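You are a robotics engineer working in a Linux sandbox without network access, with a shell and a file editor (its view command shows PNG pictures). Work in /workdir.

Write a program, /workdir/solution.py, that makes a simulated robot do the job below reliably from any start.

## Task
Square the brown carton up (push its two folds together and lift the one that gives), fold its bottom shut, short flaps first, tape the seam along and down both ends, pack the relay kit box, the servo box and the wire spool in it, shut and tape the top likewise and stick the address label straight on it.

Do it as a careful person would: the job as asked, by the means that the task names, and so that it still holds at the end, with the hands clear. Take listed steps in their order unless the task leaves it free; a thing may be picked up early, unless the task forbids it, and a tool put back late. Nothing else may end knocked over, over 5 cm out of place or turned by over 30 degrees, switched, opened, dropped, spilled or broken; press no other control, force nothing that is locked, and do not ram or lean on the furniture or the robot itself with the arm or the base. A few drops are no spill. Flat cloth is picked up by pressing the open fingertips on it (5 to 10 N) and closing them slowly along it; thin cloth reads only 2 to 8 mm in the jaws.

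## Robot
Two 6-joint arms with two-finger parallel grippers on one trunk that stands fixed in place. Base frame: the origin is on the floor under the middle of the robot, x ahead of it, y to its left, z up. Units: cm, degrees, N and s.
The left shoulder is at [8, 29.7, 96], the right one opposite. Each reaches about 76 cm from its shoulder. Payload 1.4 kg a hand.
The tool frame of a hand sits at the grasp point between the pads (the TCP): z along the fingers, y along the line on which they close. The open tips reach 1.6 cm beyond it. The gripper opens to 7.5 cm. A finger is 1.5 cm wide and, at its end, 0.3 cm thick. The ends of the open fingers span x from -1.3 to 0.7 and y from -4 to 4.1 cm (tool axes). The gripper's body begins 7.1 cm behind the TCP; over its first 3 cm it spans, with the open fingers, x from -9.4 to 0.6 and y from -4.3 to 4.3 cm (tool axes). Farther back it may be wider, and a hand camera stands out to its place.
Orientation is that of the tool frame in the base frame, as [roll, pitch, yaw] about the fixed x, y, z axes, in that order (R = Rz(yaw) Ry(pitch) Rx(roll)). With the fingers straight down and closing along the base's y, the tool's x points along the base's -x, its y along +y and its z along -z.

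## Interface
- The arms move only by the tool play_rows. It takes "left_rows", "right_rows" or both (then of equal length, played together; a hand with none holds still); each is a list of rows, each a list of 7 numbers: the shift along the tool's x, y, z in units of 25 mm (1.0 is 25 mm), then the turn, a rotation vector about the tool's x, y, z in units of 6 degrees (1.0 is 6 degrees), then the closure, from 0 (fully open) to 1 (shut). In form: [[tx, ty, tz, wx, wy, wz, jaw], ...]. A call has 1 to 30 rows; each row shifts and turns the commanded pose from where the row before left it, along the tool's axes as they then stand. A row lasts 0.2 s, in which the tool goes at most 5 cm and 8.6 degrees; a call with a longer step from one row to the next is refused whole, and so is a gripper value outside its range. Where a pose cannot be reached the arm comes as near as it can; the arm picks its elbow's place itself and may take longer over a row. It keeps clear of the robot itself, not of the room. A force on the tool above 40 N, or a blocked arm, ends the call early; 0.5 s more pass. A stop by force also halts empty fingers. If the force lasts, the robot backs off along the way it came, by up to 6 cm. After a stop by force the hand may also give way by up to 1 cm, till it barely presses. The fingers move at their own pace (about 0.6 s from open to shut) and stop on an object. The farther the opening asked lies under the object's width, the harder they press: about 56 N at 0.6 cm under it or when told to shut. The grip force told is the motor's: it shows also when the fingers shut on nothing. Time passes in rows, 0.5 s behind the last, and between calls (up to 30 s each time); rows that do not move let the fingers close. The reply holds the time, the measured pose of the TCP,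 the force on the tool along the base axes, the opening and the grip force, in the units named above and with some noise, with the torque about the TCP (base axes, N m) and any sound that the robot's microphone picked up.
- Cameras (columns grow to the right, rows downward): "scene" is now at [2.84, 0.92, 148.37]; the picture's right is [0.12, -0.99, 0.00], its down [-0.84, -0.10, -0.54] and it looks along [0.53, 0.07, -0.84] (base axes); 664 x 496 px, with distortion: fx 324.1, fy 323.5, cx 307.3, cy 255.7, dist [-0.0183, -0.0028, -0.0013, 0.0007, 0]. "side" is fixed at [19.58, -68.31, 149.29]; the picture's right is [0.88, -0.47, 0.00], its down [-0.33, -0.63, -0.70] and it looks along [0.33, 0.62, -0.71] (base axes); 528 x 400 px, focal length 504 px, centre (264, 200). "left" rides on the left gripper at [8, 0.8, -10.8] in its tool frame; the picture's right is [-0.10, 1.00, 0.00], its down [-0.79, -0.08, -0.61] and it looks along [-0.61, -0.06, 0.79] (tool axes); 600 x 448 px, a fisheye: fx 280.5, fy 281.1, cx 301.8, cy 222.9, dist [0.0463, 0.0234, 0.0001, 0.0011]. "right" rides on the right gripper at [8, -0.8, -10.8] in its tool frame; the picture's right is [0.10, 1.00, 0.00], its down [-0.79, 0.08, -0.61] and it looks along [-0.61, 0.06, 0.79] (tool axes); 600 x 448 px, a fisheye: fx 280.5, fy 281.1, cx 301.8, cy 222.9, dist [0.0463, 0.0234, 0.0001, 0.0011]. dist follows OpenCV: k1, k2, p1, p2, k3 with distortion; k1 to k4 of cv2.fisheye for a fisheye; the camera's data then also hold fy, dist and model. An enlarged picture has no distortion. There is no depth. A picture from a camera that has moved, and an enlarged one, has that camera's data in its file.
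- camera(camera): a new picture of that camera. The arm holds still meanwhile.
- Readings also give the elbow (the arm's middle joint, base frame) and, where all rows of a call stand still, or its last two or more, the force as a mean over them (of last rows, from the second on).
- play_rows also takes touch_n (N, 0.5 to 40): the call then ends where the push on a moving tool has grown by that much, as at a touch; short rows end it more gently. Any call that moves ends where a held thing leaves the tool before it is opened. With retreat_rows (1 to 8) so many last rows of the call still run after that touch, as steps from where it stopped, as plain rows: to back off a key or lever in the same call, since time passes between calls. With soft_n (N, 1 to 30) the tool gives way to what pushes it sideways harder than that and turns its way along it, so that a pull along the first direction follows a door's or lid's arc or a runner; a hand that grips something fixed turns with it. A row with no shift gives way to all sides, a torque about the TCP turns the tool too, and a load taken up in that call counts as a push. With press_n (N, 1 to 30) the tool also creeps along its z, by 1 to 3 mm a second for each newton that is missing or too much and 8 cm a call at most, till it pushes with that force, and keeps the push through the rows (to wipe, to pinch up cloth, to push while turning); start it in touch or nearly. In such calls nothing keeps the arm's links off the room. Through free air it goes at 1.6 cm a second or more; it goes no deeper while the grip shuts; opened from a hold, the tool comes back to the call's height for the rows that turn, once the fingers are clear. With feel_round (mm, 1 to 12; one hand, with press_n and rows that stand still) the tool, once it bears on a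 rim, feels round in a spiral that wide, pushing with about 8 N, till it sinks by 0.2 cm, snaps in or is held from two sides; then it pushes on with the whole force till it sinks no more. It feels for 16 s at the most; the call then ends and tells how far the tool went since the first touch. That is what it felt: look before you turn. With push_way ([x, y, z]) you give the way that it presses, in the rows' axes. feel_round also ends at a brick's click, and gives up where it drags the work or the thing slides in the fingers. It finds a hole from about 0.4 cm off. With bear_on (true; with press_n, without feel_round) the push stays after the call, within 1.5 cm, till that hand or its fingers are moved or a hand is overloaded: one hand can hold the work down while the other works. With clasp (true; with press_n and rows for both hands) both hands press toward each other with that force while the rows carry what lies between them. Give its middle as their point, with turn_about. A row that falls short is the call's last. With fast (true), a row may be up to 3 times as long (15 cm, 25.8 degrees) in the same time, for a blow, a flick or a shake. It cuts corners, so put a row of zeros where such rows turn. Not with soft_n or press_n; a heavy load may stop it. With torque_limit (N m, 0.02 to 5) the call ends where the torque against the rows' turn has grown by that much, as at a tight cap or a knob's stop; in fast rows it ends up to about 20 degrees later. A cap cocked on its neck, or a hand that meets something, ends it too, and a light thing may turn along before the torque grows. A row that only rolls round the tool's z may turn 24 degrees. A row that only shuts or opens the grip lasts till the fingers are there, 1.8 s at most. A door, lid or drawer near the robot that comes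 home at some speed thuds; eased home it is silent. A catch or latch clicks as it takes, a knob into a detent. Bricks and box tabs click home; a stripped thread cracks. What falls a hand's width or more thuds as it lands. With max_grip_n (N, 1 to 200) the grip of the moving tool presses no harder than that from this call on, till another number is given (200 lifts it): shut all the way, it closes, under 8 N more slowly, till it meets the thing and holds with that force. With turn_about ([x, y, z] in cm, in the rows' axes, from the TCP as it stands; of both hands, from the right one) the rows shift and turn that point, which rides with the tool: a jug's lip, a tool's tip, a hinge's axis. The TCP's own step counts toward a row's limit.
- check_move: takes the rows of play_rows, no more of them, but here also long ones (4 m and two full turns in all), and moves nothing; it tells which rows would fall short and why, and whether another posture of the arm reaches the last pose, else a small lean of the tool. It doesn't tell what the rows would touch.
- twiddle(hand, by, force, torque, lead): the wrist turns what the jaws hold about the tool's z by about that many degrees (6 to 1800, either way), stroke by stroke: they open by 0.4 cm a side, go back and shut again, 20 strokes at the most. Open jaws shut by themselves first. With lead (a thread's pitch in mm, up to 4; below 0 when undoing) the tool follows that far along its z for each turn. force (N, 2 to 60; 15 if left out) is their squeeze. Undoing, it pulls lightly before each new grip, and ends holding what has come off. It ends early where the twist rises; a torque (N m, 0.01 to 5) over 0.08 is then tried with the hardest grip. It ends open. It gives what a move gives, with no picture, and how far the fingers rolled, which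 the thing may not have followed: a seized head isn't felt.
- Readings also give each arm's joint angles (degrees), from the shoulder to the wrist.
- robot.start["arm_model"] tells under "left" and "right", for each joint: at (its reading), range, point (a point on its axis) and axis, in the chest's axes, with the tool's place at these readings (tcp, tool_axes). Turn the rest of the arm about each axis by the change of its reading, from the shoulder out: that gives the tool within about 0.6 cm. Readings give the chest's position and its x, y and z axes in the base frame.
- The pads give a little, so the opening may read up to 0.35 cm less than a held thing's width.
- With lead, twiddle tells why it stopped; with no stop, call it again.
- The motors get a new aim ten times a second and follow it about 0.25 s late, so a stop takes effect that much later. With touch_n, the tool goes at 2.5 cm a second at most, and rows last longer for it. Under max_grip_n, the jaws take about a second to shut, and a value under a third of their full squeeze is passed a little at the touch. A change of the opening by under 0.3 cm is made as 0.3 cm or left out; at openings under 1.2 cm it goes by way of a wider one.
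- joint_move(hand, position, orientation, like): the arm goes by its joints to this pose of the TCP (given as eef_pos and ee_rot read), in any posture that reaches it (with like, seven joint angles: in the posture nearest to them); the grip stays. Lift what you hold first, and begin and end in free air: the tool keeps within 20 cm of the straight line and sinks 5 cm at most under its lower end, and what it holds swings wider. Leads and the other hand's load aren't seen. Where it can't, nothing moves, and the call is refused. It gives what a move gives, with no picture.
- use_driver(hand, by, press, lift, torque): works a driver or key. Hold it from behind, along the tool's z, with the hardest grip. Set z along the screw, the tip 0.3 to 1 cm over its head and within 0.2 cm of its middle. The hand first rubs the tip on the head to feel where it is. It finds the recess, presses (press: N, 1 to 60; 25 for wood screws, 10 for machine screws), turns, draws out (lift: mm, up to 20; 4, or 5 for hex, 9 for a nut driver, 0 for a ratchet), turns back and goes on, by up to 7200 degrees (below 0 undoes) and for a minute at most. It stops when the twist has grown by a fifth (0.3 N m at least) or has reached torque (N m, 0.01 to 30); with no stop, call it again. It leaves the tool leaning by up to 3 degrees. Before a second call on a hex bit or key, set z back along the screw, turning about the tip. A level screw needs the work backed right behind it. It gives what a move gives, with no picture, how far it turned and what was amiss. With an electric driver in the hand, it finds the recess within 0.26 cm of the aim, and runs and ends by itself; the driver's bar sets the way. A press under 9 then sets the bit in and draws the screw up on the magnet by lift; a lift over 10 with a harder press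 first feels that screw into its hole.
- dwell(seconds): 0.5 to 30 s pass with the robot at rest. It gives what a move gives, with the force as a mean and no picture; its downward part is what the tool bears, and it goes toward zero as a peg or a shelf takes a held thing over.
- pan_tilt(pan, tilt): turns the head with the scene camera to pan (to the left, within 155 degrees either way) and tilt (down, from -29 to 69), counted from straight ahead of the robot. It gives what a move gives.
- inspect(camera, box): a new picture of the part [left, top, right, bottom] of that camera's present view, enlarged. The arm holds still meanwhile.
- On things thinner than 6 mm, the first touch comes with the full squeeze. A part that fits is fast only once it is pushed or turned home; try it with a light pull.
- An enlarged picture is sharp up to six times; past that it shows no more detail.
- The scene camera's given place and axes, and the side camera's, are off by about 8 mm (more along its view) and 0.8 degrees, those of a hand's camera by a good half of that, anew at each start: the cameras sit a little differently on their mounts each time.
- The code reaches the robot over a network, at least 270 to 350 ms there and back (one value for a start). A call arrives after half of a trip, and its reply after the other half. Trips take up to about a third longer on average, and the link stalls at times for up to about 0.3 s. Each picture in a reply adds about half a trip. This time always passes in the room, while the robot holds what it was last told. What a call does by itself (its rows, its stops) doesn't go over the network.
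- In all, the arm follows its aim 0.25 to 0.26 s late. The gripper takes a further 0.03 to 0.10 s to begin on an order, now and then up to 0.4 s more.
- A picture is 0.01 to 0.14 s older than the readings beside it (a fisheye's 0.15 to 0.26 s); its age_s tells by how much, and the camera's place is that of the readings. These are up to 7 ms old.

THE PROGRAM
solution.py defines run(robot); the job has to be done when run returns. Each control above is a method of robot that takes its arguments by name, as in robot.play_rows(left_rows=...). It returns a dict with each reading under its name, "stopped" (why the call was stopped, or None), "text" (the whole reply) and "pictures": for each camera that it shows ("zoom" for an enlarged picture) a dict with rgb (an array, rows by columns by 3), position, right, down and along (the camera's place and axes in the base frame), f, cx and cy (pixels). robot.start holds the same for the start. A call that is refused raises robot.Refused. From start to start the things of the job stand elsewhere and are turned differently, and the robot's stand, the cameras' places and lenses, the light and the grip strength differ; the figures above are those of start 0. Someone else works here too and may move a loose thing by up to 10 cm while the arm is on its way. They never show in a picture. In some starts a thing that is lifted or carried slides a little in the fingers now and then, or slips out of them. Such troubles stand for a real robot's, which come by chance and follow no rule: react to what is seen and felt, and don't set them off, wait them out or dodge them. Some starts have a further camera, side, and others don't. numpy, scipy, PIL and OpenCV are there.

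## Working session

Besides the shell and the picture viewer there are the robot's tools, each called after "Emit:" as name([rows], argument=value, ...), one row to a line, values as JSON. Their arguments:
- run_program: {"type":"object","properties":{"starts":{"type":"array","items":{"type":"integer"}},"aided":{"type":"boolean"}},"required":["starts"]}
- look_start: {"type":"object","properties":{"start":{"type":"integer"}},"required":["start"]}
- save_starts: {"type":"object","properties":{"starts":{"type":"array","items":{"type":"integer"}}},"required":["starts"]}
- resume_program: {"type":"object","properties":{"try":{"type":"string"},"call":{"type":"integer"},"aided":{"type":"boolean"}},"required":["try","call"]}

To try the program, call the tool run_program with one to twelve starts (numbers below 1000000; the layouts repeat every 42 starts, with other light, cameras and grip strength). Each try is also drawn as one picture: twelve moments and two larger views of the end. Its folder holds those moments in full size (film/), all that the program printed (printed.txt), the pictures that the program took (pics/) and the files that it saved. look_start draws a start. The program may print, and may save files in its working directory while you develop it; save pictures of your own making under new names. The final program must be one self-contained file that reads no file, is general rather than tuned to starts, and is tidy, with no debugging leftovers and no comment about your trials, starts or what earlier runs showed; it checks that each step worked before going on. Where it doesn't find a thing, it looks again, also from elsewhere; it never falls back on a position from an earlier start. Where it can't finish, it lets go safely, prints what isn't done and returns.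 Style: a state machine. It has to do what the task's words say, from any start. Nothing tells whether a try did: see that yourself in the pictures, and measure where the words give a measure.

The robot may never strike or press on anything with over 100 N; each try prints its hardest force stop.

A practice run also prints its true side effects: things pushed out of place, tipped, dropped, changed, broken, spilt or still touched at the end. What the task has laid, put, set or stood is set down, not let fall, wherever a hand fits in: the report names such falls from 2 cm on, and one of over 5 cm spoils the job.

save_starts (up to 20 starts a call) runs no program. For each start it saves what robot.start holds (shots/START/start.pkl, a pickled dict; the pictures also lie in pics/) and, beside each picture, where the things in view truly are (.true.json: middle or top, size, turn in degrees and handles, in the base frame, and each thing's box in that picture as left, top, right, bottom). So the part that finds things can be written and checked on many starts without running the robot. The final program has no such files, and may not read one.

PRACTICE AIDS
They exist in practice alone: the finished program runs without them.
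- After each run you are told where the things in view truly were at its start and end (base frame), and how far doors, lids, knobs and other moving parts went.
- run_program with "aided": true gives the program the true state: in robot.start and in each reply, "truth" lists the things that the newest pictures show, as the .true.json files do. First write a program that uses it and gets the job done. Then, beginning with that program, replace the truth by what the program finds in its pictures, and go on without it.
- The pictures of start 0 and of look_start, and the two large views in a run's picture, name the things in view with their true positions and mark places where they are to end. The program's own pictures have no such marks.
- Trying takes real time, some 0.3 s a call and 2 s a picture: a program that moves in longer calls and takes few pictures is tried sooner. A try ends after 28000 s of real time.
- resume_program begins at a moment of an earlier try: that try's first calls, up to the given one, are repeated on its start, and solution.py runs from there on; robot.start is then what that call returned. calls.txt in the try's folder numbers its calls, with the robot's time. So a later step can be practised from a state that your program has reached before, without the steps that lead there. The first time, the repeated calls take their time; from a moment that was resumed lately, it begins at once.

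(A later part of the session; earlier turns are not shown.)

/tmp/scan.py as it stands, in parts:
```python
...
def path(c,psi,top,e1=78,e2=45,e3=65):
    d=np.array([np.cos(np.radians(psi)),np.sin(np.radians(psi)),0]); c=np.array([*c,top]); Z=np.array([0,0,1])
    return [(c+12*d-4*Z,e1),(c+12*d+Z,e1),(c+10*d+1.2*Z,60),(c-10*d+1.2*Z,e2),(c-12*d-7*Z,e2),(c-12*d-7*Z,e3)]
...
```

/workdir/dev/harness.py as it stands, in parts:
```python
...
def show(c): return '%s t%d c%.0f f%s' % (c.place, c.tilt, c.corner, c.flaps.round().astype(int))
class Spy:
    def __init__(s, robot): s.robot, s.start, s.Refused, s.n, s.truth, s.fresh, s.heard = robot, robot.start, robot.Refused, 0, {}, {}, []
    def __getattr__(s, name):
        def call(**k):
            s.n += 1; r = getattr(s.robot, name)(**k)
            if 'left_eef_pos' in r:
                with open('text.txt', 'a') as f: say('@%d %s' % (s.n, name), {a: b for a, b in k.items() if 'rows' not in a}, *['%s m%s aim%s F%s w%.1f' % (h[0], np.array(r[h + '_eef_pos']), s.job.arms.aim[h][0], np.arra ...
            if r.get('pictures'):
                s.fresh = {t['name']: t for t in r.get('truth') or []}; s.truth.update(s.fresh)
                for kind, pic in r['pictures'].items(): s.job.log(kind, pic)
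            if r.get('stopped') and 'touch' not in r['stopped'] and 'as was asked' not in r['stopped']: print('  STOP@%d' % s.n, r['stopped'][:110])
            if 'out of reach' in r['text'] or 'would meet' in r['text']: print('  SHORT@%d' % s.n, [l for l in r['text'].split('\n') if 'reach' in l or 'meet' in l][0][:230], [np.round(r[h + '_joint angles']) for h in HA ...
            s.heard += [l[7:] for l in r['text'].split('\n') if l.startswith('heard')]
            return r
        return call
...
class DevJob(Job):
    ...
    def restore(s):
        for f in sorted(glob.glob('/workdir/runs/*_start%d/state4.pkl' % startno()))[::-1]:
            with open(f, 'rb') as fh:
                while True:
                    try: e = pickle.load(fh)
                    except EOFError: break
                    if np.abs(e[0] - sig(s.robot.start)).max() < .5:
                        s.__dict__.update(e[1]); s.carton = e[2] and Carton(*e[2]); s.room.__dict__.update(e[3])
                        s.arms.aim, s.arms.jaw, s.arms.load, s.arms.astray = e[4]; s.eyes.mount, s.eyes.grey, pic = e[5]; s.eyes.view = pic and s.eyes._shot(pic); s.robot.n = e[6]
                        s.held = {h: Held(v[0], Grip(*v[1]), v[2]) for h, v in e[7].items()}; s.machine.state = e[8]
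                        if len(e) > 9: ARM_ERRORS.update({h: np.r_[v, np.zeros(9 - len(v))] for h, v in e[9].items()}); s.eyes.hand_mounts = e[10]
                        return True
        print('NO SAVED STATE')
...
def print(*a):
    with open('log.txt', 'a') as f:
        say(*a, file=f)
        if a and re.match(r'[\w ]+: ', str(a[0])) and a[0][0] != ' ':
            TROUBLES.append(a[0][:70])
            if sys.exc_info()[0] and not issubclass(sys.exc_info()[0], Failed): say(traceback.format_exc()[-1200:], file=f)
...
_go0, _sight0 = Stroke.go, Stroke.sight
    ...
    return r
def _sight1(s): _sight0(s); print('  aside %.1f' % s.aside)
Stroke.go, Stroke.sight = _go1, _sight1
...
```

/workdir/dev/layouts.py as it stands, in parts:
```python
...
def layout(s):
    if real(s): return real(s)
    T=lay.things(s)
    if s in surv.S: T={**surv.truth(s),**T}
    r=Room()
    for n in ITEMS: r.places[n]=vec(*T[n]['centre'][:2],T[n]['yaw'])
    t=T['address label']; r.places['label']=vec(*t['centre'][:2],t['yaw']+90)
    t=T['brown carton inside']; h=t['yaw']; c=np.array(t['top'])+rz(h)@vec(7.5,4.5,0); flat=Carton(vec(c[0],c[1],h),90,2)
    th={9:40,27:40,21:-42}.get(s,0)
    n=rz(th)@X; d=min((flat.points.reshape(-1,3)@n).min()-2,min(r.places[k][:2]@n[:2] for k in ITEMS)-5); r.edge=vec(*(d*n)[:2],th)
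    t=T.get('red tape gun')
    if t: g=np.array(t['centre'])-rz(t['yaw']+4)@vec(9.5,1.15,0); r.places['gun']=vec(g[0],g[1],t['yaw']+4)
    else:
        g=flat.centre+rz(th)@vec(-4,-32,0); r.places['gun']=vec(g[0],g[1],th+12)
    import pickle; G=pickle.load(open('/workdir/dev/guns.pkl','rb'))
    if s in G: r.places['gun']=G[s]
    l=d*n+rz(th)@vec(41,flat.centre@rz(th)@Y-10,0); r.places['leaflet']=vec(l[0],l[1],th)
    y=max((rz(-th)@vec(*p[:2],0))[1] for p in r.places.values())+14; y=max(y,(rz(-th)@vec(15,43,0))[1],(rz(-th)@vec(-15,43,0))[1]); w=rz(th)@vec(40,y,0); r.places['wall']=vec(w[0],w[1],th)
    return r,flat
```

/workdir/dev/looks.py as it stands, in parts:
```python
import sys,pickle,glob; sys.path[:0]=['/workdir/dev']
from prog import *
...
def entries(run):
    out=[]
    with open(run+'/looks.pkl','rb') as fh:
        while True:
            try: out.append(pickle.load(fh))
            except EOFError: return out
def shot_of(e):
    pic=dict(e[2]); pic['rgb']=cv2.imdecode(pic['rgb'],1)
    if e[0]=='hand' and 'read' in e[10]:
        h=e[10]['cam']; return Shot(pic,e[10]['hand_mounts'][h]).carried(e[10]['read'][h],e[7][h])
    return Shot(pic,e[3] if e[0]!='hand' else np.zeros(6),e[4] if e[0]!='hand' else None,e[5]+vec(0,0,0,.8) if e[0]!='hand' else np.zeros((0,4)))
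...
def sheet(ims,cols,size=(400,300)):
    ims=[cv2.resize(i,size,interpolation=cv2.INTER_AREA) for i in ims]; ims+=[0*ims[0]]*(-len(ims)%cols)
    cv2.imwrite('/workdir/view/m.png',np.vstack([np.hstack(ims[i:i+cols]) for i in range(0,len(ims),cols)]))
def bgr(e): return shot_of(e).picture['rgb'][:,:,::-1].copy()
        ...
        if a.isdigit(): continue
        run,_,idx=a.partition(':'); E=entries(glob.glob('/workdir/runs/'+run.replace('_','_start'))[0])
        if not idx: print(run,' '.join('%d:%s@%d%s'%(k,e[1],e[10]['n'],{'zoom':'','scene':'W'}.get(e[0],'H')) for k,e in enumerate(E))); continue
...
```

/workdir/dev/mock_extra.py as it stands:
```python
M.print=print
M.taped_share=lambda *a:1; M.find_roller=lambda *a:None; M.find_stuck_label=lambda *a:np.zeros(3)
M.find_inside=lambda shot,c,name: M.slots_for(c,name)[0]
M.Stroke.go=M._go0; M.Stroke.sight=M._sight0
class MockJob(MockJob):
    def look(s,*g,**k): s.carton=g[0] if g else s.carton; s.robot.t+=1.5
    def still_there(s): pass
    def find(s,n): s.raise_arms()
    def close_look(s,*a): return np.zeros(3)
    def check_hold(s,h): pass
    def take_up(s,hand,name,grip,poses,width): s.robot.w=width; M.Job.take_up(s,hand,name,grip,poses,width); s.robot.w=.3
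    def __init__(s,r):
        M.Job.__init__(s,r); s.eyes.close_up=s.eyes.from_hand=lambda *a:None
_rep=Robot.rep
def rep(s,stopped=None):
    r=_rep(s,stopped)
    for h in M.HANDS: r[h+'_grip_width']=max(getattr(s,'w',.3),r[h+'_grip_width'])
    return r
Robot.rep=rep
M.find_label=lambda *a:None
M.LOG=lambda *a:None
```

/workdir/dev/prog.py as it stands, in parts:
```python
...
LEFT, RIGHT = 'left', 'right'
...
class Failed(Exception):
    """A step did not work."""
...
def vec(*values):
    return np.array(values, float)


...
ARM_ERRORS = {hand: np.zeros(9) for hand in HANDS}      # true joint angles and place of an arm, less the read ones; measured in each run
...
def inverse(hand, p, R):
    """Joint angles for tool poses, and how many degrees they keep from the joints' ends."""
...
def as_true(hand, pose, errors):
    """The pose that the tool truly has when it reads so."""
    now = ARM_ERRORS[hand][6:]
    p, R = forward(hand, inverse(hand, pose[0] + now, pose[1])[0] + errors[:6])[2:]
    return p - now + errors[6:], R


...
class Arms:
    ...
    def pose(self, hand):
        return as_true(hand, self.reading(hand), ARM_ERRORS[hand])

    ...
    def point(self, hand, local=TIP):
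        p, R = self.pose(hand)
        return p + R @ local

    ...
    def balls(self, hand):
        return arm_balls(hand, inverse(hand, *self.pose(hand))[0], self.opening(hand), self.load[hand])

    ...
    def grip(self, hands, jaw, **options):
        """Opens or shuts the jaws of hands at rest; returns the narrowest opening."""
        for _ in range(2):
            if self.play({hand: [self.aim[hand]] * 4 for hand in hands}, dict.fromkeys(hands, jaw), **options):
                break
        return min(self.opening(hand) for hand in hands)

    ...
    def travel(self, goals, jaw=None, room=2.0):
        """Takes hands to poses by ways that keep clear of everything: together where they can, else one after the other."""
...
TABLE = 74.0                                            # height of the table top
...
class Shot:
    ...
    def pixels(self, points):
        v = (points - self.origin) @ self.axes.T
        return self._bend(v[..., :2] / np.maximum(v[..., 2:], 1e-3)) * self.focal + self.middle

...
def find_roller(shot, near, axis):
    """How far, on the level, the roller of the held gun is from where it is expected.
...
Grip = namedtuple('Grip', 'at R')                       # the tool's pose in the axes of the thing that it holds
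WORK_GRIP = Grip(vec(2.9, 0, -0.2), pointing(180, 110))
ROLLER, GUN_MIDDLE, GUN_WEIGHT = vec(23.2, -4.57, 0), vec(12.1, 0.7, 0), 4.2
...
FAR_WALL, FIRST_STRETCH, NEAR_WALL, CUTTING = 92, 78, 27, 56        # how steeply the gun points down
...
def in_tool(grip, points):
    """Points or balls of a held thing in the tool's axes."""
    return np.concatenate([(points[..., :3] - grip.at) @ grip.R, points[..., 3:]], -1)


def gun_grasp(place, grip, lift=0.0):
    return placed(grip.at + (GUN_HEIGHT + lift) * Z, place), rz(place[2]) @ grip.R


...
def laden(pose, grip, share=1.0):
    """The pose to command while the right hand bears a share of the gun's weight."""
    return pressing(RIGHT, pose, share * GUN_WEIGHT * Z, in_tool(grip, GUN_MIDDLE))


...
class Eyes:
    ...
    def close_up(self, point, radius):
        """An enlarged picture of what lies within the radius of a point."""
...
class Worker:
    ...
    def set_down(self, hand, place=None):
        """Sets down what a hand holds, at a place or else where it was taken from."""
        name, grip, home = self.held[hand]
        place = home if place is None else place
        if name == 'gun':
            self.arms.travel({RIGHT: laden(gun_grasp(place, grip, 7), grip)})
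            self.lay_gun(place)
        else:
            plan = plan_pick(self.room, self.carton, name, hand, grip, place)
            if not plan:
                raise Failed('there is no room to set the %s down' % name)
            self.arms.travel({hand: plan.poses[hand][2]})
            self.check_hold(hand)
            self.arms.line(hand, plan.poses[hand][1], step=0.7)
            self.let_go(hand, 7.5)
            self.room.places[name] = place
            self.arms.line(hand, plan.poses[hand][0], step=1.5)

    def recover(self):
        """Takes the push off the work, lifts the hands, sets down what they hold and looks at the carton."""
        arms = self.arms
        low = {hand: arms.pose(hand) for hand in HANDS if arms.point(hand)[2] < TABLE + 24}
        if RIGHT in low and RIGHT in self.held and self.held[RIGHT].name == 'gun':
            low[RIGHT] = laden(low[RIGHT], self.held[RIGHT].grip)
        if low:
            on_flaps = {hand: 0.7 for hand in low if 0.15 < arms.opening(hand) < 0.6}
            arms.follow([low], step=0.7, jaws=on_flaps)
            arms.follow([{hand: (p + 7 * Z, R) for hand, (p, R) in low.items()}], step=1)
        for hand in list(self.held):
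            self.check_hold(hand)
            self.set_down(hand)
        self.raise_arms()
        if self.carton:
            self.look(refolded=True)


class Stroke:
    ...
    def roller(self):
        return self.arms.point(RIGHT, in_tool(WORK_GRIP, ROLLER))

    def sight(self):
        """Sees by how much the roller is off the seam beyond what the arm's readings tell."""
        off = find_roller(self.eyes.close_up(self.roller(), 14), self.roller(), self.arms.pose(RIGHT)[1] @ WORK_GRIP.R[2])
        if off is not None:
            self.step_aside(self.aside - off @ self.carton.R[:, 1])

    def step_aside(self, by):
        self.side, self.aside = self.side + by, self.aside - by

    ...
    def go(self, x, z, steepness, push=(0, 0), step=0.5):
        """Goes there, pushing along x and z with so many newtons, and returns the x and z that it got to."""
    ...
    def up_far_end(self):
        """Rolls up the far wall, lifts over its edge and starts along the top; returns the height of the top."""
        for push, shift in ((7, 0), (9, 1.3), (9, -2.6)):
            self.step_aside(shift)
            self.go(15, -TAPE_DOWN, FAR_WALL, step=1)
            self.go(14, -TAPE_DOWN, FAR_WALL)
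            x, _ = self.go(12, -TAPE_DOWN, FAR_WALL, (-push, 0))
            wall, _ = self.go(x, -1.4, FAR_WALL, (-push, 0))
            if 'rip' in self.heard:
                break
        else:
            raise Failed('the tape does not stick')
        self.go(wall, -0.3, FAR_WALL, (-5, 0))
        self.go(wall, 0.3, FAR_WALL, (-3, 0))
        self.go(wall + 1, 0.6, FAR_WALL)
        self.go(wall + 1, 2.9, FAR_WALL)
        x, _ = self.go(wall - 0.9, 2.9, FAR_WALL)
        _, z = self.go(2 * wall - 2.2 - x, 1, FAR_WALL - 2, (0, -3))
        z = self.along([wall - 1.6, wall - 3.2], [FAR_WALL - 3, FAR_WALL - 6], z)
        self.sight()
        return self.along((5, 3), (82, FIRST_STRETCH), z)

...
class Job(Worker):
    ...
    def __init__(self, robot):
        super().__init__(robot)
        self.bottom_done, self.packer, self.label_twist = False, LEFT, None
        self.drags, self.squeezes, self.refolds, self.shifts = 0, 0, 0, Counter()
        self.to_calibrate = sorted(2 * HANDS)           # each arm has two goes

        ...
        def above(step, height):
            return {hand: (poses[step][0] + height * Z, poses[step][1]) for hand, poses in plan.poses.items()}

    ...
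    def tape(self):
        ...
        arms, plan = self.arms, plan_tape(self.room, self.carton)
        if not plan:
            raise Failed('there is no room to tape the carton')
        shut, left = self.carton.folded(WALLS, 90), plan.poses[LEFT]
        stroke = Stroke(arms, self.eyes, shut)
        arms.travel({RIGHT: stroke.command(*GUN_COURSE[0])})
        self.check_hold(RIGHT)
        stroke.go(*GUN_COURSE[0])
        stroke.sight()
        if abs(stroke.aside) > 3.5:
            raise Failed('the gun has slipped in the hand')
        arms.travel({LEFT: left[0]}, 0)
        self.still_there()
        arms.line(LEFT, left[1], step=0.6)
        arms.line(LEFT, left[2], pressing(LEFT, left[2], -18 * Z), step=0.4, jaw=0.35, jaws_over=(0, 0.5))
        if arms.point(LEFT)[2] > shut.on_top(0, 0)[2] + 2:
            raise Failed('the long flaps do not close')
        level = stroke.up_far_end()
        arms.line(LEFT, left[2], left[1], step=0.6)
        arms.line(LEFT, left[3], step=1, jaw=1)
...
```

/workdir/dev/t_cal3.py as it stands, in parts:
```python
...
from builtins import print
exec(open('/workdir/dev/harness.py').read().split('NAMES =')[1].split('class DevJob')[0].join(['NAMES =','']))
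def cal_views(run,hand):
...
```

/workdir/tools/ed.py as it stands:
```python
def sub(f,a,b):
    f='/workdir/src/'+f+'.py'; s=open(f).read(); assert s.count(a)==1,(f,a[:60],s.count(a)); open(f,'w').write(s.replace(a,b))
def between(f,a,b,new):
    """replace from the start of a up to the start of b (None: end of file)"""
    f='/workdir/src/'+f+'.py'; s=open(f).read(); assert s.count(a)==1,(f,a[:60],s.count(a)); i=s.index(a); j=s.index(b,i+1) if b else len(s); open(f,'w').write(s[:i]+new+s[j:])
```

View /workdir/view/m.png

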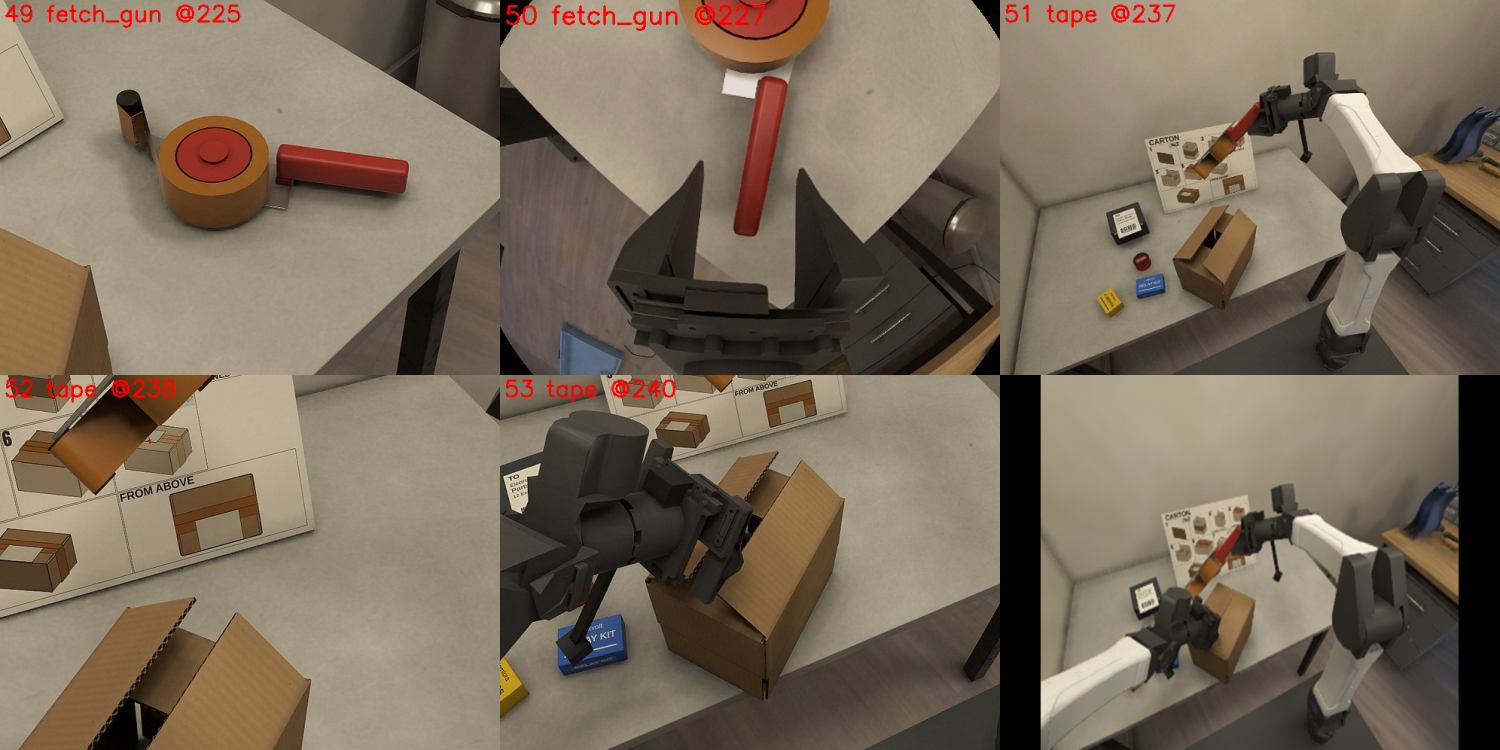

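```bash
cd /workdir && cat > dev/t_gunhold.py <<'E'
import sys; sys.path.insert(0,'/workdir/dev')
from looks import *
from builtins import print
for d in sorted(glob.glob('/workdir/runs/'+sys.argv[1].replace('_','_start'))):
    E=entries(d)
    for k,e in enumerate(E):
        if e[1]=='tape' and 'red tape gun' in e[9] and e[10]['held'] and e[0]=='zoom':
            t=e[9]['red tape gun']; p,R=e[7][RIGHT]; loc=lambda P:WORK_GRIP.R@(R.T@(np.array(P)-p))+WORK_GRIP.at
            print(d[-11:],k,e[10]['n'],'handle',loc(t['handles'][0]) if t.get('handles') else None,'centre',loc(t['centre']),e[10]['opening'][RIGHT])
E
python3 dev/t_gunhold.py '071_*'; cat src/e_things.py
```

```text
071_start16 44 202 handle [-0.3 -0.2 -0.4] centre [ 9.1  1.3 -0.3] 2.18
071_start16 45 204 handle [-0.3 -0.2 -0.4] centre [ 9.1  1.3 -0.3] 2.18
071_start16 46 219 handle [-0.6 -0.2 -0.3] centre [ 8.8  1.5 -0.2] 2.18
071_start19 46 213 handle [-0.5 -0.1 -1.6] centre [ 8.8  1.4 -1.6] 2.17
071_start19 47 215 handle [-0.6 -0.  -1.5] centre [ 8.9  1.3 -1.6] 2.17
071_start19 48 230 handle [-0.8 -0.  -1.1] centre [ 8.6  1.4 -1.2] 2.17
071_start19 109 531 handle [-0.3  0.  -1.6] centre [ 9.1  1.4 -1.5] 2.17
071_start19 110 533 handle [-0.3  0.  -1.6] centre [ 9.1  1.4 -1.5] 2.17
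071_start19 111 548 handle [-0.5 -0.1 -1.2] centre [ 8.8  1.4 -1.3] 2.17
071_start21 106 322 handle [-0.2  1.1 -0.2] centre [ 9.2  2.6 -0.2] 2.19
071_start21 108 326 handle [-0.1  1.1 -0.2] centre [ 9.2  2.6 -0.1] 2.19
071_start21 109 341 handle [-0.3  0.6 -0.1] centre [ 9.1  2.3 -0.1] 2.19
071_start24 43 204 handle [-0.5  0.1 -0.6] centre [ 8.9  1.5 -0.6] 2.18
071_start24 45 208 handle [-0.6  0.1 -0.7] centre [ 8.9  1.5 -0.6] 2.18
071_start24 46 223 handle [-0.9 -0.1 -0.5] centre [ 8.5  1.5 -0.4] 2.18
071_start26 53 253 handle [-0.6 -0.2  0.6] centre [8.7 1.3 0.5] 2.19
071_start26 55 257 handle [-0.9  0.   0.5] centre [8.4 1.6 0.4] 2.19
071_start26 56 272 handle [-1.1 -0.2  0.6] centre [8.2 1.4 0.5] 2.19
071_start29 46 213 handle [-0.6 -0.1 -0.2] centre [ 8.8  1.4 -0.2] 2.17
071_start29 47 215 handle [-0.6 -0.1 -0.2] centre [ 8.8  1.5 -0.2] 2.17
071_start29 48 230 handle [-1.  -0.4 -0.1] centre [ 8.4  1.2 -0.1] 2.17
071_start31 56 255 handle [-0.2 -0.  -1. ] centre [ 9.2  1.6 -0.9] 2.17
071_start31 57 257 handle [-0.2  0.1 -1. ] centre [ 9.1  1.5 -0.9] 2.17
071_start31 58 272 handle [-0.2 -0.1 -0.7] centre [ 9.1  1.6 -0.6] 2.17
071_start37 52 238 handle [ 1.  -0.4 -1.7] centre [ 8.4  1.3 -7.4] 2.18
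071_start37 53 240 handle [ 1.  -0.4 -1.7] centre [ 8.4  1.3 -7.3] 2.18
071_start40 48 226 handle [-1.  -0.6 -0.5] centre [ 8.4  1.  -0.5] 2.18
071_start40 49 228 handle [-0.9 -0.7 -0.4] centre [ 8.4  1.  -0.6] 2.18
071_start40 50 243 handle [-1.4 -0.6 -0.1] centre [ 7.9  1.1 -0.3] 2.18
071_start40 123 578 handle [-1.1 -0.6 -0.6] centre [ 8.2  1.1 -0.7] 2.18
071_start40 124 580 handle [-1.1 -0.6 -0.6] centre [ 8.2  1.1 -0.7] 2.18
071_start40 125 595 handle [-1.5 -0.6 -0.3] centre [ 7.9  1.1 -0.4] 2.18
/071_start7 51 238 handle [ 0.1 -0.   0.5] centre [9.4 1.4 0.5] 2.17
/071_start7 53 242 handle [ 0.1 -0.1  0.4] centre [9.4 1.5 0.5] 2.17
/071_start7 54 257 handle [-0.4 -0.2  0.4] centre [8.9 1.5 0.4] 2.17
/071_start7 108 522 handle [-0.1 -0.1  0.7] centre [9.4 1.5 0.7] 2.17
/071_start7 110 526 handle [-0.1 -0.1  0.6] centre [9.4 1.4 0.8] 2.17
/071_start7 111 541 handle [-0.5 -0.1  0.6] centre [8.9 1.6 0.6] 2.17
# ---------------------------------------------------------------- finding the things on the table

ITEMS = {'relay kit box': ('blue', vec(4.1, 2.6, 1.5)), 'servo box': ('yellow', vec(3.2, 2.3, 1.7)),
         'wire spool': ('red', vec(2.6, 2.6, 1.6))}     # colour and half sizes
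SPOOL = 'wire spool'
LABEL = vec(5.7, 3.8, 0)
FEED_HEIGHT = 7.5
HANDLE, ROLL = vec(6.2, 1.0, 2.0), vec(12.9, 1.45, 0)   # the gun, from the middle of its handle, x toward the nose
GUN_HEIGHT, ROLL_RADIUS = 2.9, 5.3


def best_of(fits, within):
    fits = [fit for fit in fits if fit[1] < within]
    return min(fits, key=lambda fit: fit[1])[0] if fits else None


def first_found(places):
    return next((place for place in places if place is not None), None)


def closed(mask, radius):
    return cv2.morphologyEx(mask.astype(np.uint8), cv2.MORPH_CLOSE, disc(radius)) > 0


def opened(mask, radius):
    return cv2.morphologyEx(mask.astype(np.uint8), cv2.MORPH_OPEN, disc(radius)) > 0


def item_shape(name, floor=0.0):
    half = ITEMS[name][1]
    return (cylinder(half[0], half[2]) if name == SPOOL else cuboid(half)) + (floor + half[2]) * Z


def find_item(shot, name, floor=0.0, within=0.45):
    mask = shot.colour(ITEMS[name][0])
    if name == SPOOL:
        body = opened(closed(mask | shot.colour('dark') & shot.free, 1), 1)
        parts = ndimage.label(body)[0]
        mask = body & np.isin(parts, np.flatnonzero(np.bincount(parts[mask], minlength=1) > 10))
        for roll in shot.blobs(opened(shot.colour('tape'), 1), 60, 240):
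            mask &= ~shot.inside(roll)
    fits = [shot.fit(blob, item_shape(name, floor), range(0, 180, 15)) for blob in shot.blobs(closed(mask, 2), 12, 400)[:6]]
    return best_of(fits, within)


def find_label(shot):
    """The label on its feeder, heading away from its free end."""
    fits = []
    for feeder in shot.blobs(opened(shot.colour('dark'), 1), 110, 520):
        radius = 0.45 * shot.scale(np.r_[shot.ground(feeder).mean(0), TABLE])
        paper = opened(closed(shot.inside(feeder) & (shot.light > -0.35), radius), 2 * radius)
        for blob in shot.blobs(paper, 60, 120, TABLE + FEED_HEIGHT):
            place, misfit = shot.fit(blob, cuboid(LABEL, FEED_HEIGHT * Z), range(0, 180, 15))
            ends = [placed(cuboid(vec(5, 6, 3.75), vec(3.3, 0, 3.75)), place + vec(0, 0, a)) for a in (0, 180)]
            place[2] = wrap(place[2] + 180 * np.argmin([np.abs(shot.misfit(feeder, end)).mean() for end in ends]))
            fits.append((place, misfit))
    return best_of(fits, 0.45)


def find_gun(shot):
    """The tape gun lying on its side."""
    drum, grip = cylinder(ROLL_RADIUS, 2.4, ROLL + GUN_HEIGHT * Z), cuboid(HANDLE, GUN_HEIGHT * Z)
    fits = []
    for roll in shot.blobs(opened(shot.colour('tape'), 1), 80, 240):
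        for handle in shot.blobs(opened(shot.colour('red'), 1), 20, 110):
            a, b = (shot.ground((blob.min(0) + blob.max(0)) / 2, TABLE + GUN_HEIGHT) for blob in (handle, roll))
            if 10 < np.linalg.norm(b - a) < 16:
                fit = optimize.least_squares(
                    lambda place: np.r_[shot.misfit(roll, placed(drum, place)), shot.misfit(handle, placed(grip, place))],
                    np.r_[a, heading(b - a) - heading(ROLL)], loss='cauchy', f_scale=0.3)
                fits.append((fit.x, np.abs(fit.fun).mean()))
    return best_of(fits, 0.6)


def find_near(shot, name, place):
    """The place of a thing, or of the gun's handle, within 3 cm of where it is expected, by the contrast along its outline."""
    shape = cuboid(HANDLE - 0.1, GUN_HEIGHT * Z) if name == 'gun' else item_shape(name)
    mask = shot.colour('red' if name == 'gun' else ITEMS[name][0]) | (name == SPOOL) & shot.colour('dark')
    x, y = grid(np.arange(-3, 3.01, 0.15), np.arange(-3, 3.01, 0.15))
    found = []
    for angle in (0,) if name == SPOOL else (0, -6, 6, -14, 14, -25, 25):
        rim, out = shot.rim(placed(shape, place + angle * Z), 40)
        shifted = rim + np.c_[x, y, 0 * x][:, None]
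        scores = sum(shot.sample(mask, shifted - d * out) - shot.sample(mask, shifted + d * out) for d in (0.15, 0.45)).mean(-1) / 2
        k = scores.argmax()
        found.append((scores[k], place + vec(x[k], y[k], angle)))
    score, seen = max(found, key=lambda one: one[0])
    return seen if score > 0.3 else None


def find_roller(shot, near, axis):
    """How far, on the level, the roller of the held gun is from where it is expected.

    Tape covers its face, and the end that is toward the camera is dark."""
    face = unit(np.cross(axis, np.cross(shot.origin - near, axis)))
    below = unit((axis @ Z) * axis + (face @ Z) * face - Z)
    along, angle = (a[:, None] for a in grid(np.arange(-3.15, 3.2, 0.3), range(15, 61, 15)))
    points = np.vstack([along * axis + 1.2 * (cos(angle) * face + sin(angle) * below), along[::4] * axis + 1.6 * below])
    weights = np.r_[np.where(np.abs(along[:, 0]) < 2.4, 1, -2), np.full(len(along[::4]), -1)]
    end = 2.5 * np.sign((shot.origin - near) @ axis) * axis + np.array([0 * face, -0.6 * face, 0.6 * below, -0.6 * below])
    shifts = np.stack(grid(np.arange(-6, 6.1, 0.15), np.arange(-6, 6.1, 0.15), [0]), -1)
    scores = shot.sample(shot.colour('tape'), near + shifts[:, None] + points) @ weights / (weights > 0).sum()
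    scores += 0.3 * shot.sample(shot.light < -1, near + shifts[:, None] + end).mean(-1) - 0.01 * np.linalg.norm(shifts, axis=1)
    return shifts[scores.argmax()] if scores.max() > 0.7 else None


def find_flat(shot):
    """The flat carton, heading from the fold that stays down to the fold that lifts."""
    mask = shot.colour('card')
    radius = shot.scale(np.r_[shot.ground(vec(shot.width, shot.height) / 2), TABLE])
    shape = Carton(vec(0, 0, 0), 90, 2).points.reshape(-1, 3) - TABLE * Z
    fits = [shot.fit(blob, shape, range(0, 180, 10)) for blob in shot.blobs(opened(closed(opened(mask, 0.4 * radius), 0.7 * radius), radius), 600, 1300)]
    place = best_of(fits, 0.8)
    if place is not None:
        x, y = grid(np.arange(1.5, 4.6, 0.15), np.r_[-11.5:-6:0.5, 6.5:12:0.5])
        slots = [shot.sample(shot.light, placed(np.stack([-x, y, 0 * x + 1], -1), place + vec(0, 0, a))) for a in (0, 180)]
        place[2] = wrap(place[2] + 180 * np.argmin([slot.reshape(-1, 22).min(0).mean() for slot in slots]))
    return place


def find_edge(shot, near, known):
    """The table's near edge as (x, y, heading across the table): the line that best parts table from floor."""
    x, y = grid(np.arange(-40, 40.1, 1), np.arange(-40, 40.1, 1))
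    points = np.stack([x + near[0], y + near[1], 0 * x + TABLE], -1)[np.hypot(x, y) < 40]
    points = points[shot.shows(points) & (shot.sample(known | ~shot.free, points, 0) == 0)]
    vote = np.where(shot.sample(shot.colour('table'), points, 0) > 0, 1.0, -1.0)
    best = []
    for course in heading(near) + np.arange(-50, 51, 1.0):
        depth = points @ rz(course)[:, 0]
        order = np.argsort(depth)
        before = -np.cumsum(vote[order])
        before[depth[order] > near @ rz(course)[:, 0]] = -np.inf
        best.append((before.max(), depth[order][before.argmax()], course))
    _, depth, course = max(best)
    return vec(depth * cos(course), depth * sin(course), course)


def find_leaflet(shot, edge, known):
    """The foot of the leaflet: the largest patch of print outside the `known` mask."""
    busy = cv2.morphologyEx(shot.light.astype(np.float32), cv2.MORPH_GRADIENT, np.ones((3, 3))) > 0.13
    radius = shot.scale(np.r_[shot.ground(vec(shot.width, shot.height) / 2), TABLE])
    paper = closed(shot.light > -0.3, radius)
    blobs = shot.blobs(opened(closed(busy & paper & shot.free & ~known, 3 * radius), 4 * radius), 400, 6000, TABLE + 15)
    if not blobs:
        return None
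    local = shot.ground(blobs[0]) @ rz(edge[2])[:2, :2]
    foot = local[local[:, 0] < local[:, 0].min() + 10]
    return np.r_[rz(edge[2])[:2, :2] @ (foot[:, 0].min(), (foot[:, 1].min() + foot[:, 1].max()) / 2), edge[2]]
```

```bash
cd /workdir && cat > dev/t_roller2.py <<'E'
import sys; sys.path.insert(0,'/workdir/dev')
from looks import *
import prog
from builtins import print
ims=[]
for d in sorted(glob.glob('/workdir/runs/'+sys.argv[1].replace('_','_start'))):
    E=entries(d)
    for k,e in enumerate(E):
        if e[1]=='tape' and 'red tape gun' in e[9] and e[10]['held'] and e[0]=='zoom':
            t=e[9]['red tape gun']; p,R=e[7][RIGHT]; near=p+R@in_tool(WORK_GRIP,ROLLER); s=shot_of(e)
            if np.linalg.norm(s.pixels(near)-vec(s.width,s.height)/2)>40: continue
            loc=lambda P:WORK_GRIP.R@(R.T@(np.array(P)-p))+WORK_GRIP.at
            h,c=loc(t['handles'][0]),loc(t['centre']); z=h[2]+(c[2]-h[2])*23.2/9.4
            axis=R@WORK_GRIP.R[2]; off=find_roller(s,near,axis)
            print(d[-8:],k,'true z %.1f'%z,'seen',None if off is None else round(off@axis,1),None if off is None else off)
            im=bgr(e); u=s.pixels(near).astype(int); cv2.circle(im,tuple(u.tolist()),4,(0,255,0),-1); r=150
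            im=np.pad(im,((r,r),(r,r),(0,0)))[u[1]:u[1]+2*r,u[0]:u[0]+2*r].copy(); cv2.putText(im,'%s %d %s'%(d[-2:],k,off is not None),(5,28),0,1,(0,0,255),2); ims.append(im)
sheet(ims,7,(210,210))
E
python3 dev/t_roller2.py '071_*'
```

```text
_start16 44 true z -0.1 seen 0.0 [ 0.8 -0.7  0. ]
_start16 46 true z -0.0 seen 0.1 [ 0.8 -0.9  0. ]
_start19 46 true z -1.5 seen -1.2 [1.4 0.3 0. ]
_start19 48 true z -1.4 seen -1.0 [1.4 0.  0. ]
_start19 109 true z -1.5 seen -1.0 [1.1 0.3 0. ]
_start19 111 true z -1.5 seen -0.9 [0.9 0.3 0. ]
_start21 106 true z -0.2 seen 0.3 [ 0.8 -1.5  0. ]
_start21 109 true z 0.0 seen 0.3 [ 0.8 -1.5  0. ]
_start24 43 true z -0.5 seen -0.6 [ 1.4 -0.6  0. ]
_start24 46 true z -0.4 seen -0.4 [ 1.2 -0.7  0. ]
_start26 53 true z 0.4 seen 0.3 [ 0.5 -1.   0. ]
_start26 56 true z 0.3 seen 0.0 [ 0.9 -1.2  0. ]
_start29 46 true z -0.2 seen -0.4 [ 1.2 -0.7  0. ]
_start29 48 true z -0.0 seen -0.6 [ 1.4 -0.7  0. ]
_start31 56 true z -0.7 seen -0.5 [ 0.9 -0.1  0. ]
_start31 58 true z -0.3 seen -0.6 [ 1.5 -0.7  0. ]
_start37 52 true z -15.8 seen None None
_start40 48 true z -0.5 seen -0.8 [ 1.5 -0.6  0. ]
_start40 50 true z -0.6 seen -0.5 [ 1.2 -0.7  0. ]
_start40 123 true z -0.8 seen -0.9 [ 1.5 -0.4  0. ]
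_start40 125 true z -0.5 seen -0.9 [ 1.8 -0.9  0. ]
1_start7 51 true z 0.5 seen 0.8 [-0.3 -0.9  0. ]
1_start7 54 true z 0.4 seen 0.1 [ 0.8 -1.2  0. ]
1_start7 108 true z 0.7 seen 1.0 [-0.3 -1.2  0. ]
1_start7 111 true z 0.7 seen 0.6 [ 0.3 -1.2  0. ]
```

View /workdir/view/m.png

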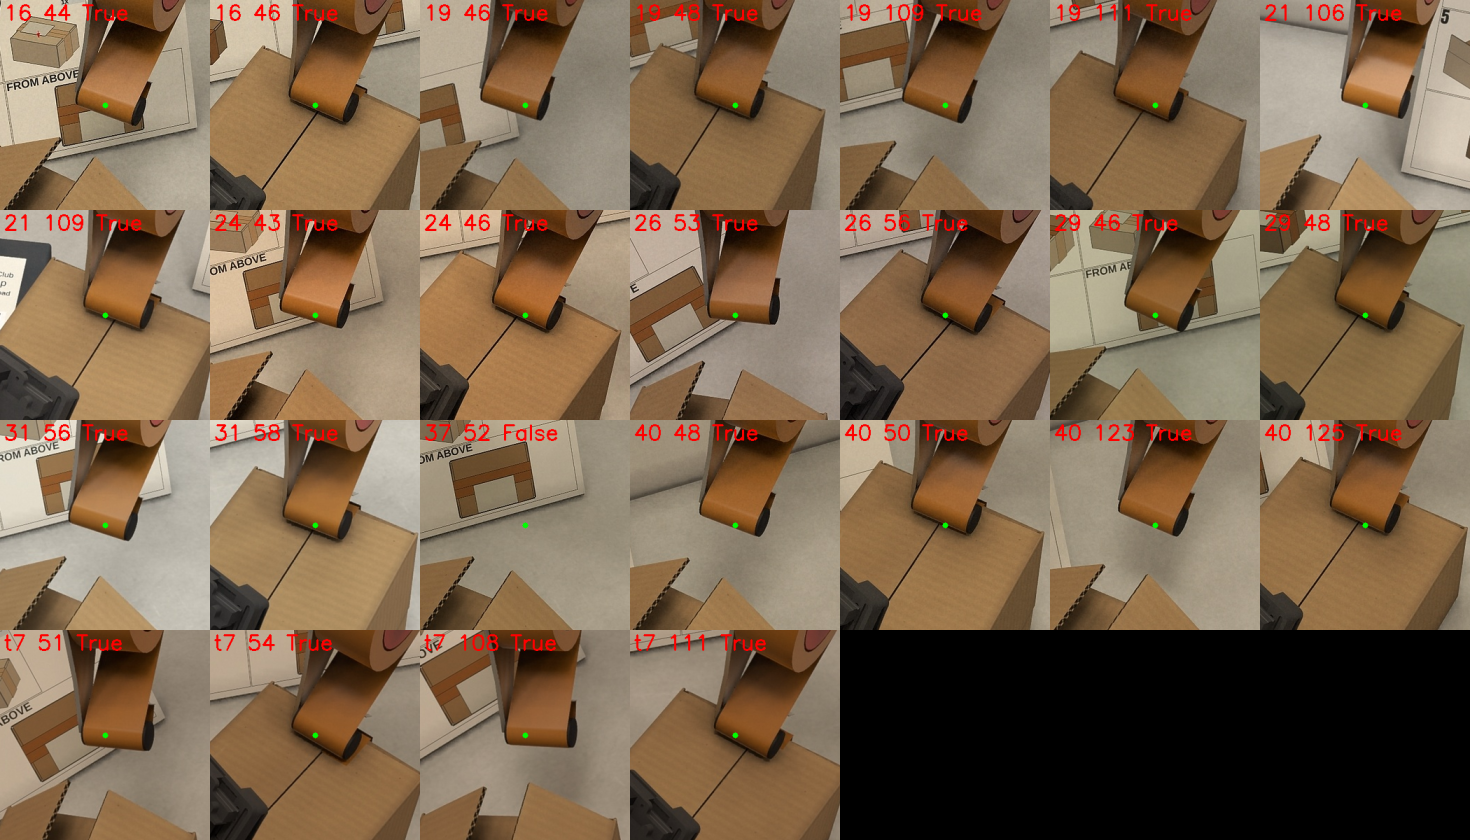

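```bash
cd /workdir && cat > /tmp/e1.py <<'E'
from ed import *
sub('h_tools','WORK_GRIP = Grip(vec(2.9, 0, -0.2)','WORK_GRIP = Grip(vec(4.0, 0, -0.2)')
sub('j_worker','''        """Sees by how much the roller is off the seam beyond what the arm's readings tell."""
        off = find_roller(self.eyes.close_up(self.roller(), 14), self.roller(), self.arms.pose(RIGHT)[1] @ WORK_GRIP.R[2])
        if off is not None:
            self.step_aside(self.aside - off @ self.carton.R[:, 1])
''','''        """Sees by how much the roller is off the seam beyond what the arm's readings tell; says whether it is near."""
        off = find_roller(self.eyes.close_up(self.roller(), 14), self.roller(), self.arms.pose(RIGHT)[1] @ WORK_GRIP.R[2])
        if off is not None:
            self.step_aside(self.aside - off @ self.carton.R[:, 1])
        return off is not None and abs(self.aside) < 3.5
''')
sub('k_job','''        stroke.sight()
        if abs(stroke.aside) > 3.5:
            raise Failed('the gun has slipped in the hand')
''','''        if not stroke.sight() and self.regrips < 2:
            self.regrips += 1
            raise Failed('the gun has slipped in the hand')
        self.regrips = 0
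''')
sub('k_job','self.drags, self.squeezes, self.refolds, self.shifts = 0, 0, 0, Counter()','self.drags, self.squeezes, self.refolds, self.regrips, self.shifts = 0, 0, 0, 0, Counter()')
sub('j_worker','''            self.arms.travel({RIGHT: laden(gun_grasp(place, grip, 7), grip)})
''','''            above = [laden(gun_grasp(place, grip, lift), grip) for lift in (19, 15, 11, 7)]      # high, in case its nose droops
            self.arms.travel({RIGHT: next((pose for pose in above if inverse(RIGHT, *pose)[1] > 5), above[-1])})
''')
sub('j_worker','''if arms.point(hand)[2] < TABLE + 24}''','''if arms.balls(hand)[:, 2].min() < TABLE + 24}''')
sub('j_worker','''            wall, _ = self.go(x, -1.4, FAR_WALL, (-push, 0))
''','''            if x < 8:
                raise Failed('the roller does not meet the far end')
            wall, _ = self.go(x, -1.4, FAR_WALL, (-push, 0))
''')
E
PYTHONPATH=tools python3 /tmp/e1.py; python3 - <<'E'
p='/workdir/dev/harness.py'; s=open(p).read()
s=s.replace("def _sight1(s): _sight0(s); print('  aside %.1f' % s.aside)","def _sight1(s): r = _sight0(s); print('  aside %.1f' % s.aside, r); return r")
s=s.replace("r['stopped'] or '', *re.findall('heard:.*', r['text']), file=f)","r['stopped'] or '', *re.findall('heard:.*', r['text']), *in_hand(s.job, r), file=f)")
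s=s.replace("class Spy:","""def in_hand(job, r):
    for h, v in job.held.items():
        t = next((t for t in r.get('truth') or [] if v.name in t['name'] and 'centre' in t), None)
        if t:
            p, R = as_true(h, (np.array(r[h + '_eef_pos']), Rotation.from_euler('xyz', r[h + '_ee_rot'], degrees=True).as_matrix()), ARM_ERRORS[h])
            yield '%s%s g%.0f' % (v.name[:3], v.grip.R @ (R.T @ (np.array(t['centre']) - p)) + v.grip.at, r[h + '_grip_force'])
class Spy:""")
s=s.replace("s.__dict__.update(e[1]); s.carton","s.__dict__.update({k: v for k, v in e[1].items()}); s.carton")
open(p,'w').write(s)
E
sed -i 's/M.find_roller=lambda \*a:None/M.find_roller=lambda *a:np.zeros(3)/' dev/mock_extra.py
cut -c1-200 runs/071_start40/log.txt | sed -n '40,200p' | grep -v "^  see\|^  bring" | head -70; grep -h "^@.* go 12.0 -4.8" runs/071_start*/tape.txt | awk '{print $(NF-2),$(NF-3)}' | tr '\n' ' '
```

```text
tape @220 t=657
  aside 0.8
  aside 0.9
turn_over @277 t=805 ('rip', 18) ('snap', 1)
stand_up @304 t=923
pick @316 t=957
shift @320 t=961
  close relay [-0.6  0.1]
pick @331 t=988
  close relay [-0.5  0. ]
put @349 t=1034
  STOP@350 stopped in row 5 (left hand): the held thing left the tool; the commanded pose is now the measured one
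put: the relay kit box has slipped from the hand
check_in @355 t=1049
  in
  in
pick @363 t=1066
  close relay [-0.9 -0. ]
put @385 t=1114
  STOP@386 stopped in row 4 (left hand): the held thing left the tool; the commanded pose is now the measured one
put: the relay kit box has slipped from the hand
check_in @390 t=1125
  in
  in
pick @398 t=1142
  close relay [-1.1 -0. ]
put @409 t=1161
check_in @418 t=1184
  in rel[ 5.   3.3  1.9 -3.4  0. ]
pick @421 t=1192
turn_round @425 t=1197
  in rel[ 5.   3.7  1.9 -2.6  0. ]
pick @438 t=1233
  close servo [-0.9  0.3]
put @447 t=1250
check_in @456 t=1273
  in rel[-5.1 -3.8  1.9 -2.6  0. ] ser[ 0.9  3.5  2.  -0.6  4. ]
pick @459 t=1282
turn_round @463 t=1287
  in rel[-5.1 -3.3  1.9 -2.4  0. ] ser[ 0.7  4.   2.  -0.4  4. ]
pick @476 t=1321
  close wire  [-1.4  0.1]
put @485 t=1339
check_in @494 t=1364
  in rel[ 5.1  3.3  1.9 -3.   0. ] ser[-0.7 -4.   2.  -1.   4. ] wir[-2.6  4.   1.9 50.   6. ]
pick @497 t=1374
fold_short @498 t=1375
  STOP@502 stopped in row 1 (left hand): the held thing left the tool; the commanded pose is now the measured one
  in rel[ 5.   3.3  1.9 -2.9  0. ] ser[-0.8 -3.9  2.  -0.9  4. ] wir[-2.6  4.1  1.9 50.1  6. ]
fold_long @511 t=1435
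  in rel[ 5.2  3.6  1.9 -3.6  0. ] ser[-0.5 -3.6  2.  -1.6  4. ] wir[-2.2  4.4  1.9 49.4  6. ]
  in rel[ 5.1  3.5  1.9 -3.7  0. ] ser[-0.6 -3.8  2.  -1.7  4. ] wir[-2.3  4.3  1.9 49.3  6. ]
fold_long @540 t=1528
  in rel[ 5.   3.5  1.9 -3.8  0. ] ser[-0.7 -3.7  2.  -1.8  4. ] wir[-2.5  4.3  1.9 49.2  6. ]
fold_long @561 t=1603
fetch_gun @562 t=1604
  close gun [-0.8  0.6]
tape @572 t=1624
  aside 0.9
  aside 1.0
  in rel[ 4.9  3.7  1.9 -3.4  0. ] ser[-0.8 -3.6  2.  -1.4  4. ] wir[-2.5  4.5  1.9 49.6  6. ]
return_gun @631 t=1778 ('rip', 16) ('snap', 1)
  close gun [-1.1  0. ]
peel @647 t=1812
peel: there is no room to work on the carton
peel @651 t=1840
  in rel[ 4.9  3.7  1.9 -3.4  0. ] ser[-0.8 -3.6  2.  -1.4  4. ] wir[-2.5  4.5  1.9 49.6  6. ]
peel: there is no room to work on the carton
peel @658 t=1876
  in rel[ 4.9  3.7  1.9 -3.4  0. ] ser[-0.8 -3.6  2.  -1.4  4. ] wir[-2.5  4.5  1.9 49.6  6. ]
-0.1 m[10.8 -1.1 m[11.3 -5. -1.1 0.2 m[10.2 -0.7 m[10.9 -5. 0.3 -0.5 m[10.8 m[10.2 sd-0.4 4.1 m[ -0.3 2. 2.7 m[ -0.9 m[11.1 -0.9 m[10.8 -5. 0.8 -5. 1. 
```

```bash
cd /workdir && grep -E '^@(34[3-9]|35[0-3]|38[1-7]|40[5-9]|41[0-2]) ' runs/071_start40/text.txt | cut -c1-100,165-330; cat runs/071_start40/printed.txt | tail -5; sed -n '349,352p' runs/071_start40/calls.txt | cut -c1-200; python3 dev/looks.py 071_40 | tr ' ' '\n' | sed -n '68,95p' | tr '\n' ' '
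```

```text
@344 play_rows {} l m[31.9 17.1 82.1] aim[32.  17.5 81.6] F[0.  0.8 3.2] w7.5 r m[ 42.2 -29.3 140.3]
@346 play_rows {} l m[32.4 17.4 77.4] aim[32.3 18.  76.7] F[-0.9 -0.9  3.5] w7.5 r m[ 42.2 -29.3 140
@347 play_rows {} l m[32.6 17.3 77.4] aim[32.3 18.  76.7] F[-3.4  1.5  2.6] w5.1 r m[ 42.2 -29.3 140
@348 play_rows {} l m[33.1 17.2 82.1] aim[32.7 18.  81.7] F[ 0.  -1.5 -4.2] w5.1 r m[ 42.2 -29.3 140
@349 play_rows {} l m[32.8 17.4 82.1] aim[32.7 18.  81.7] F[-0.2 -0.4 -5.4] w5.1 r m[ 42.2 -29.3 140
@350 play_rows {} l m[32.5 15.9 90.9] aim[38.3 -6.  97.5] F[ 1.  -1.7  0.2] w0.0 r m[ 42.2 -29.3 140 5 (left hand): the held thing left the tool; the commanded pose is now the measured one
@351 play_rows {} l m[ 38.1  -7.  104.3] aim[38.3 -6.  97.5] F[-7.9  5.8 -4.3] w0.0 r m[ 42.2 -29.3 
@352 play_rows {} l m[37.9 -6.9 97.9] aim[38.3 -6.  97.5] F[ 6.7 -6.5  2. ] w0.0 r m[ 42.2 -29.3 140
@382 play_rows {} l m[22.8 13.6 76.7] aim[22.6 13.8 76.7] F[1.  1.  2.4] w7.5 r m[ 42.2 -29.3 140.3]
@383 play_rows {} l m[22.9 13.5 76.6] aim[22.6 13.8 76.7] F[-3.4  2.6  2.7] w5.4 r m[ 42.2 -29.3 140
@384 play_rows {} l m[23.9 13.3 81.2] aim[23.5 13.8 81.7] F[ 0.9 -1.6 -4.1] w5.4 r m[ 42.2 -29.3 140
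@385 play_rows {} l m[23.8 13.4 81.3] aim[23.5 13.8 81.7] F[-1.  -1.1 -3.1] w5.4 r m[ 42.2 -29.3 140
@386 play_rows {} l m[26.8 13.2 90.2] aim[38.4 -8.5 97.5] F[-0.8  0.2  0.3] w0.0 r m[ 42.2 -29.3 140 4 (left hand): the held thing left the tool; the commanded pose is now the measured one
@387 play_rows {} l m[37.7 -9.3 98. ] aim[38.4 -8.5 97.5] F[ 8.8 -6.7  2.2] w0.0 r m[ 42.2 -29.3 140
@406 play_rows {} l m[27.4 13.2 76.8] aim[27.2 13.4 76.7] F[1.1 1.1 2.1] w7.5 r m[ 42.2 -29.3 140.3]
@407 play_rows {} l m[27.5 13.  76.8] aim[27.2 13.4 76.7] F[-2.3  2.4  5.2] w5.4 r m[ 42.2 -29.3 140
@408 play_rows {} l m[28.7 12.8 81.3] aim[28.2 13.4 81.7] F[-0.2 -0.7 -4.7] w5.4 r m[ 42.2 -29.3 140
@409 play_rows {} l m[28.6 12.9 81.4] aim[28.2 13.4 81.7] F[ 0.6 -1.4 -4.4] w5.4 r m[ 42.2 -29.3 140
@410 play_rows {} l m[38.  -9.2 97.7] aim[38.4 -8.5 97.5] F[ 8.3 -5.8  1.5] w5.4 r m[ 42.2 -29.3 140
@411 pan_tilt {'pan': -12.59967572555566, 'tilt': 59.49896405269441} l m[38.1 -9.3 97.8] aim[38.4 -8 -29.7 140. ] F[ 0.8 -0.4  1.2] w0.0 
end peel True ['put: the relay kit box has slipped from the hand', 'put: the relay kit box has slipped from the hand', 'peel: there is no room to work on the carton', 'peel: there is no room to work on the carton']
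349 1034.0 s play_rows
350 1036.2 s play_rows
351 1043.2 s play_rows
352 1044.7 s play_rows
66:pick@336 67:pick@343 68:pick@345H 69:put@353 70:check_in@361 71:check_in@362 72:pick@365W 73:pick@367W 74:pick@368 75:pick@371W 76:pick@372 77:pick@379 78:pick@381H 79:put@388 80:check_in@396 81:check_in@397 82:pick@400W 83:pick@402W 84:pick@403 85:pick@405H 86:put@412W 87:put@413 88:check_in@420 89:pick@423W 90:pick@424 91:turn_round@428W 92:turn_round@429 93:turn_round@437 
```

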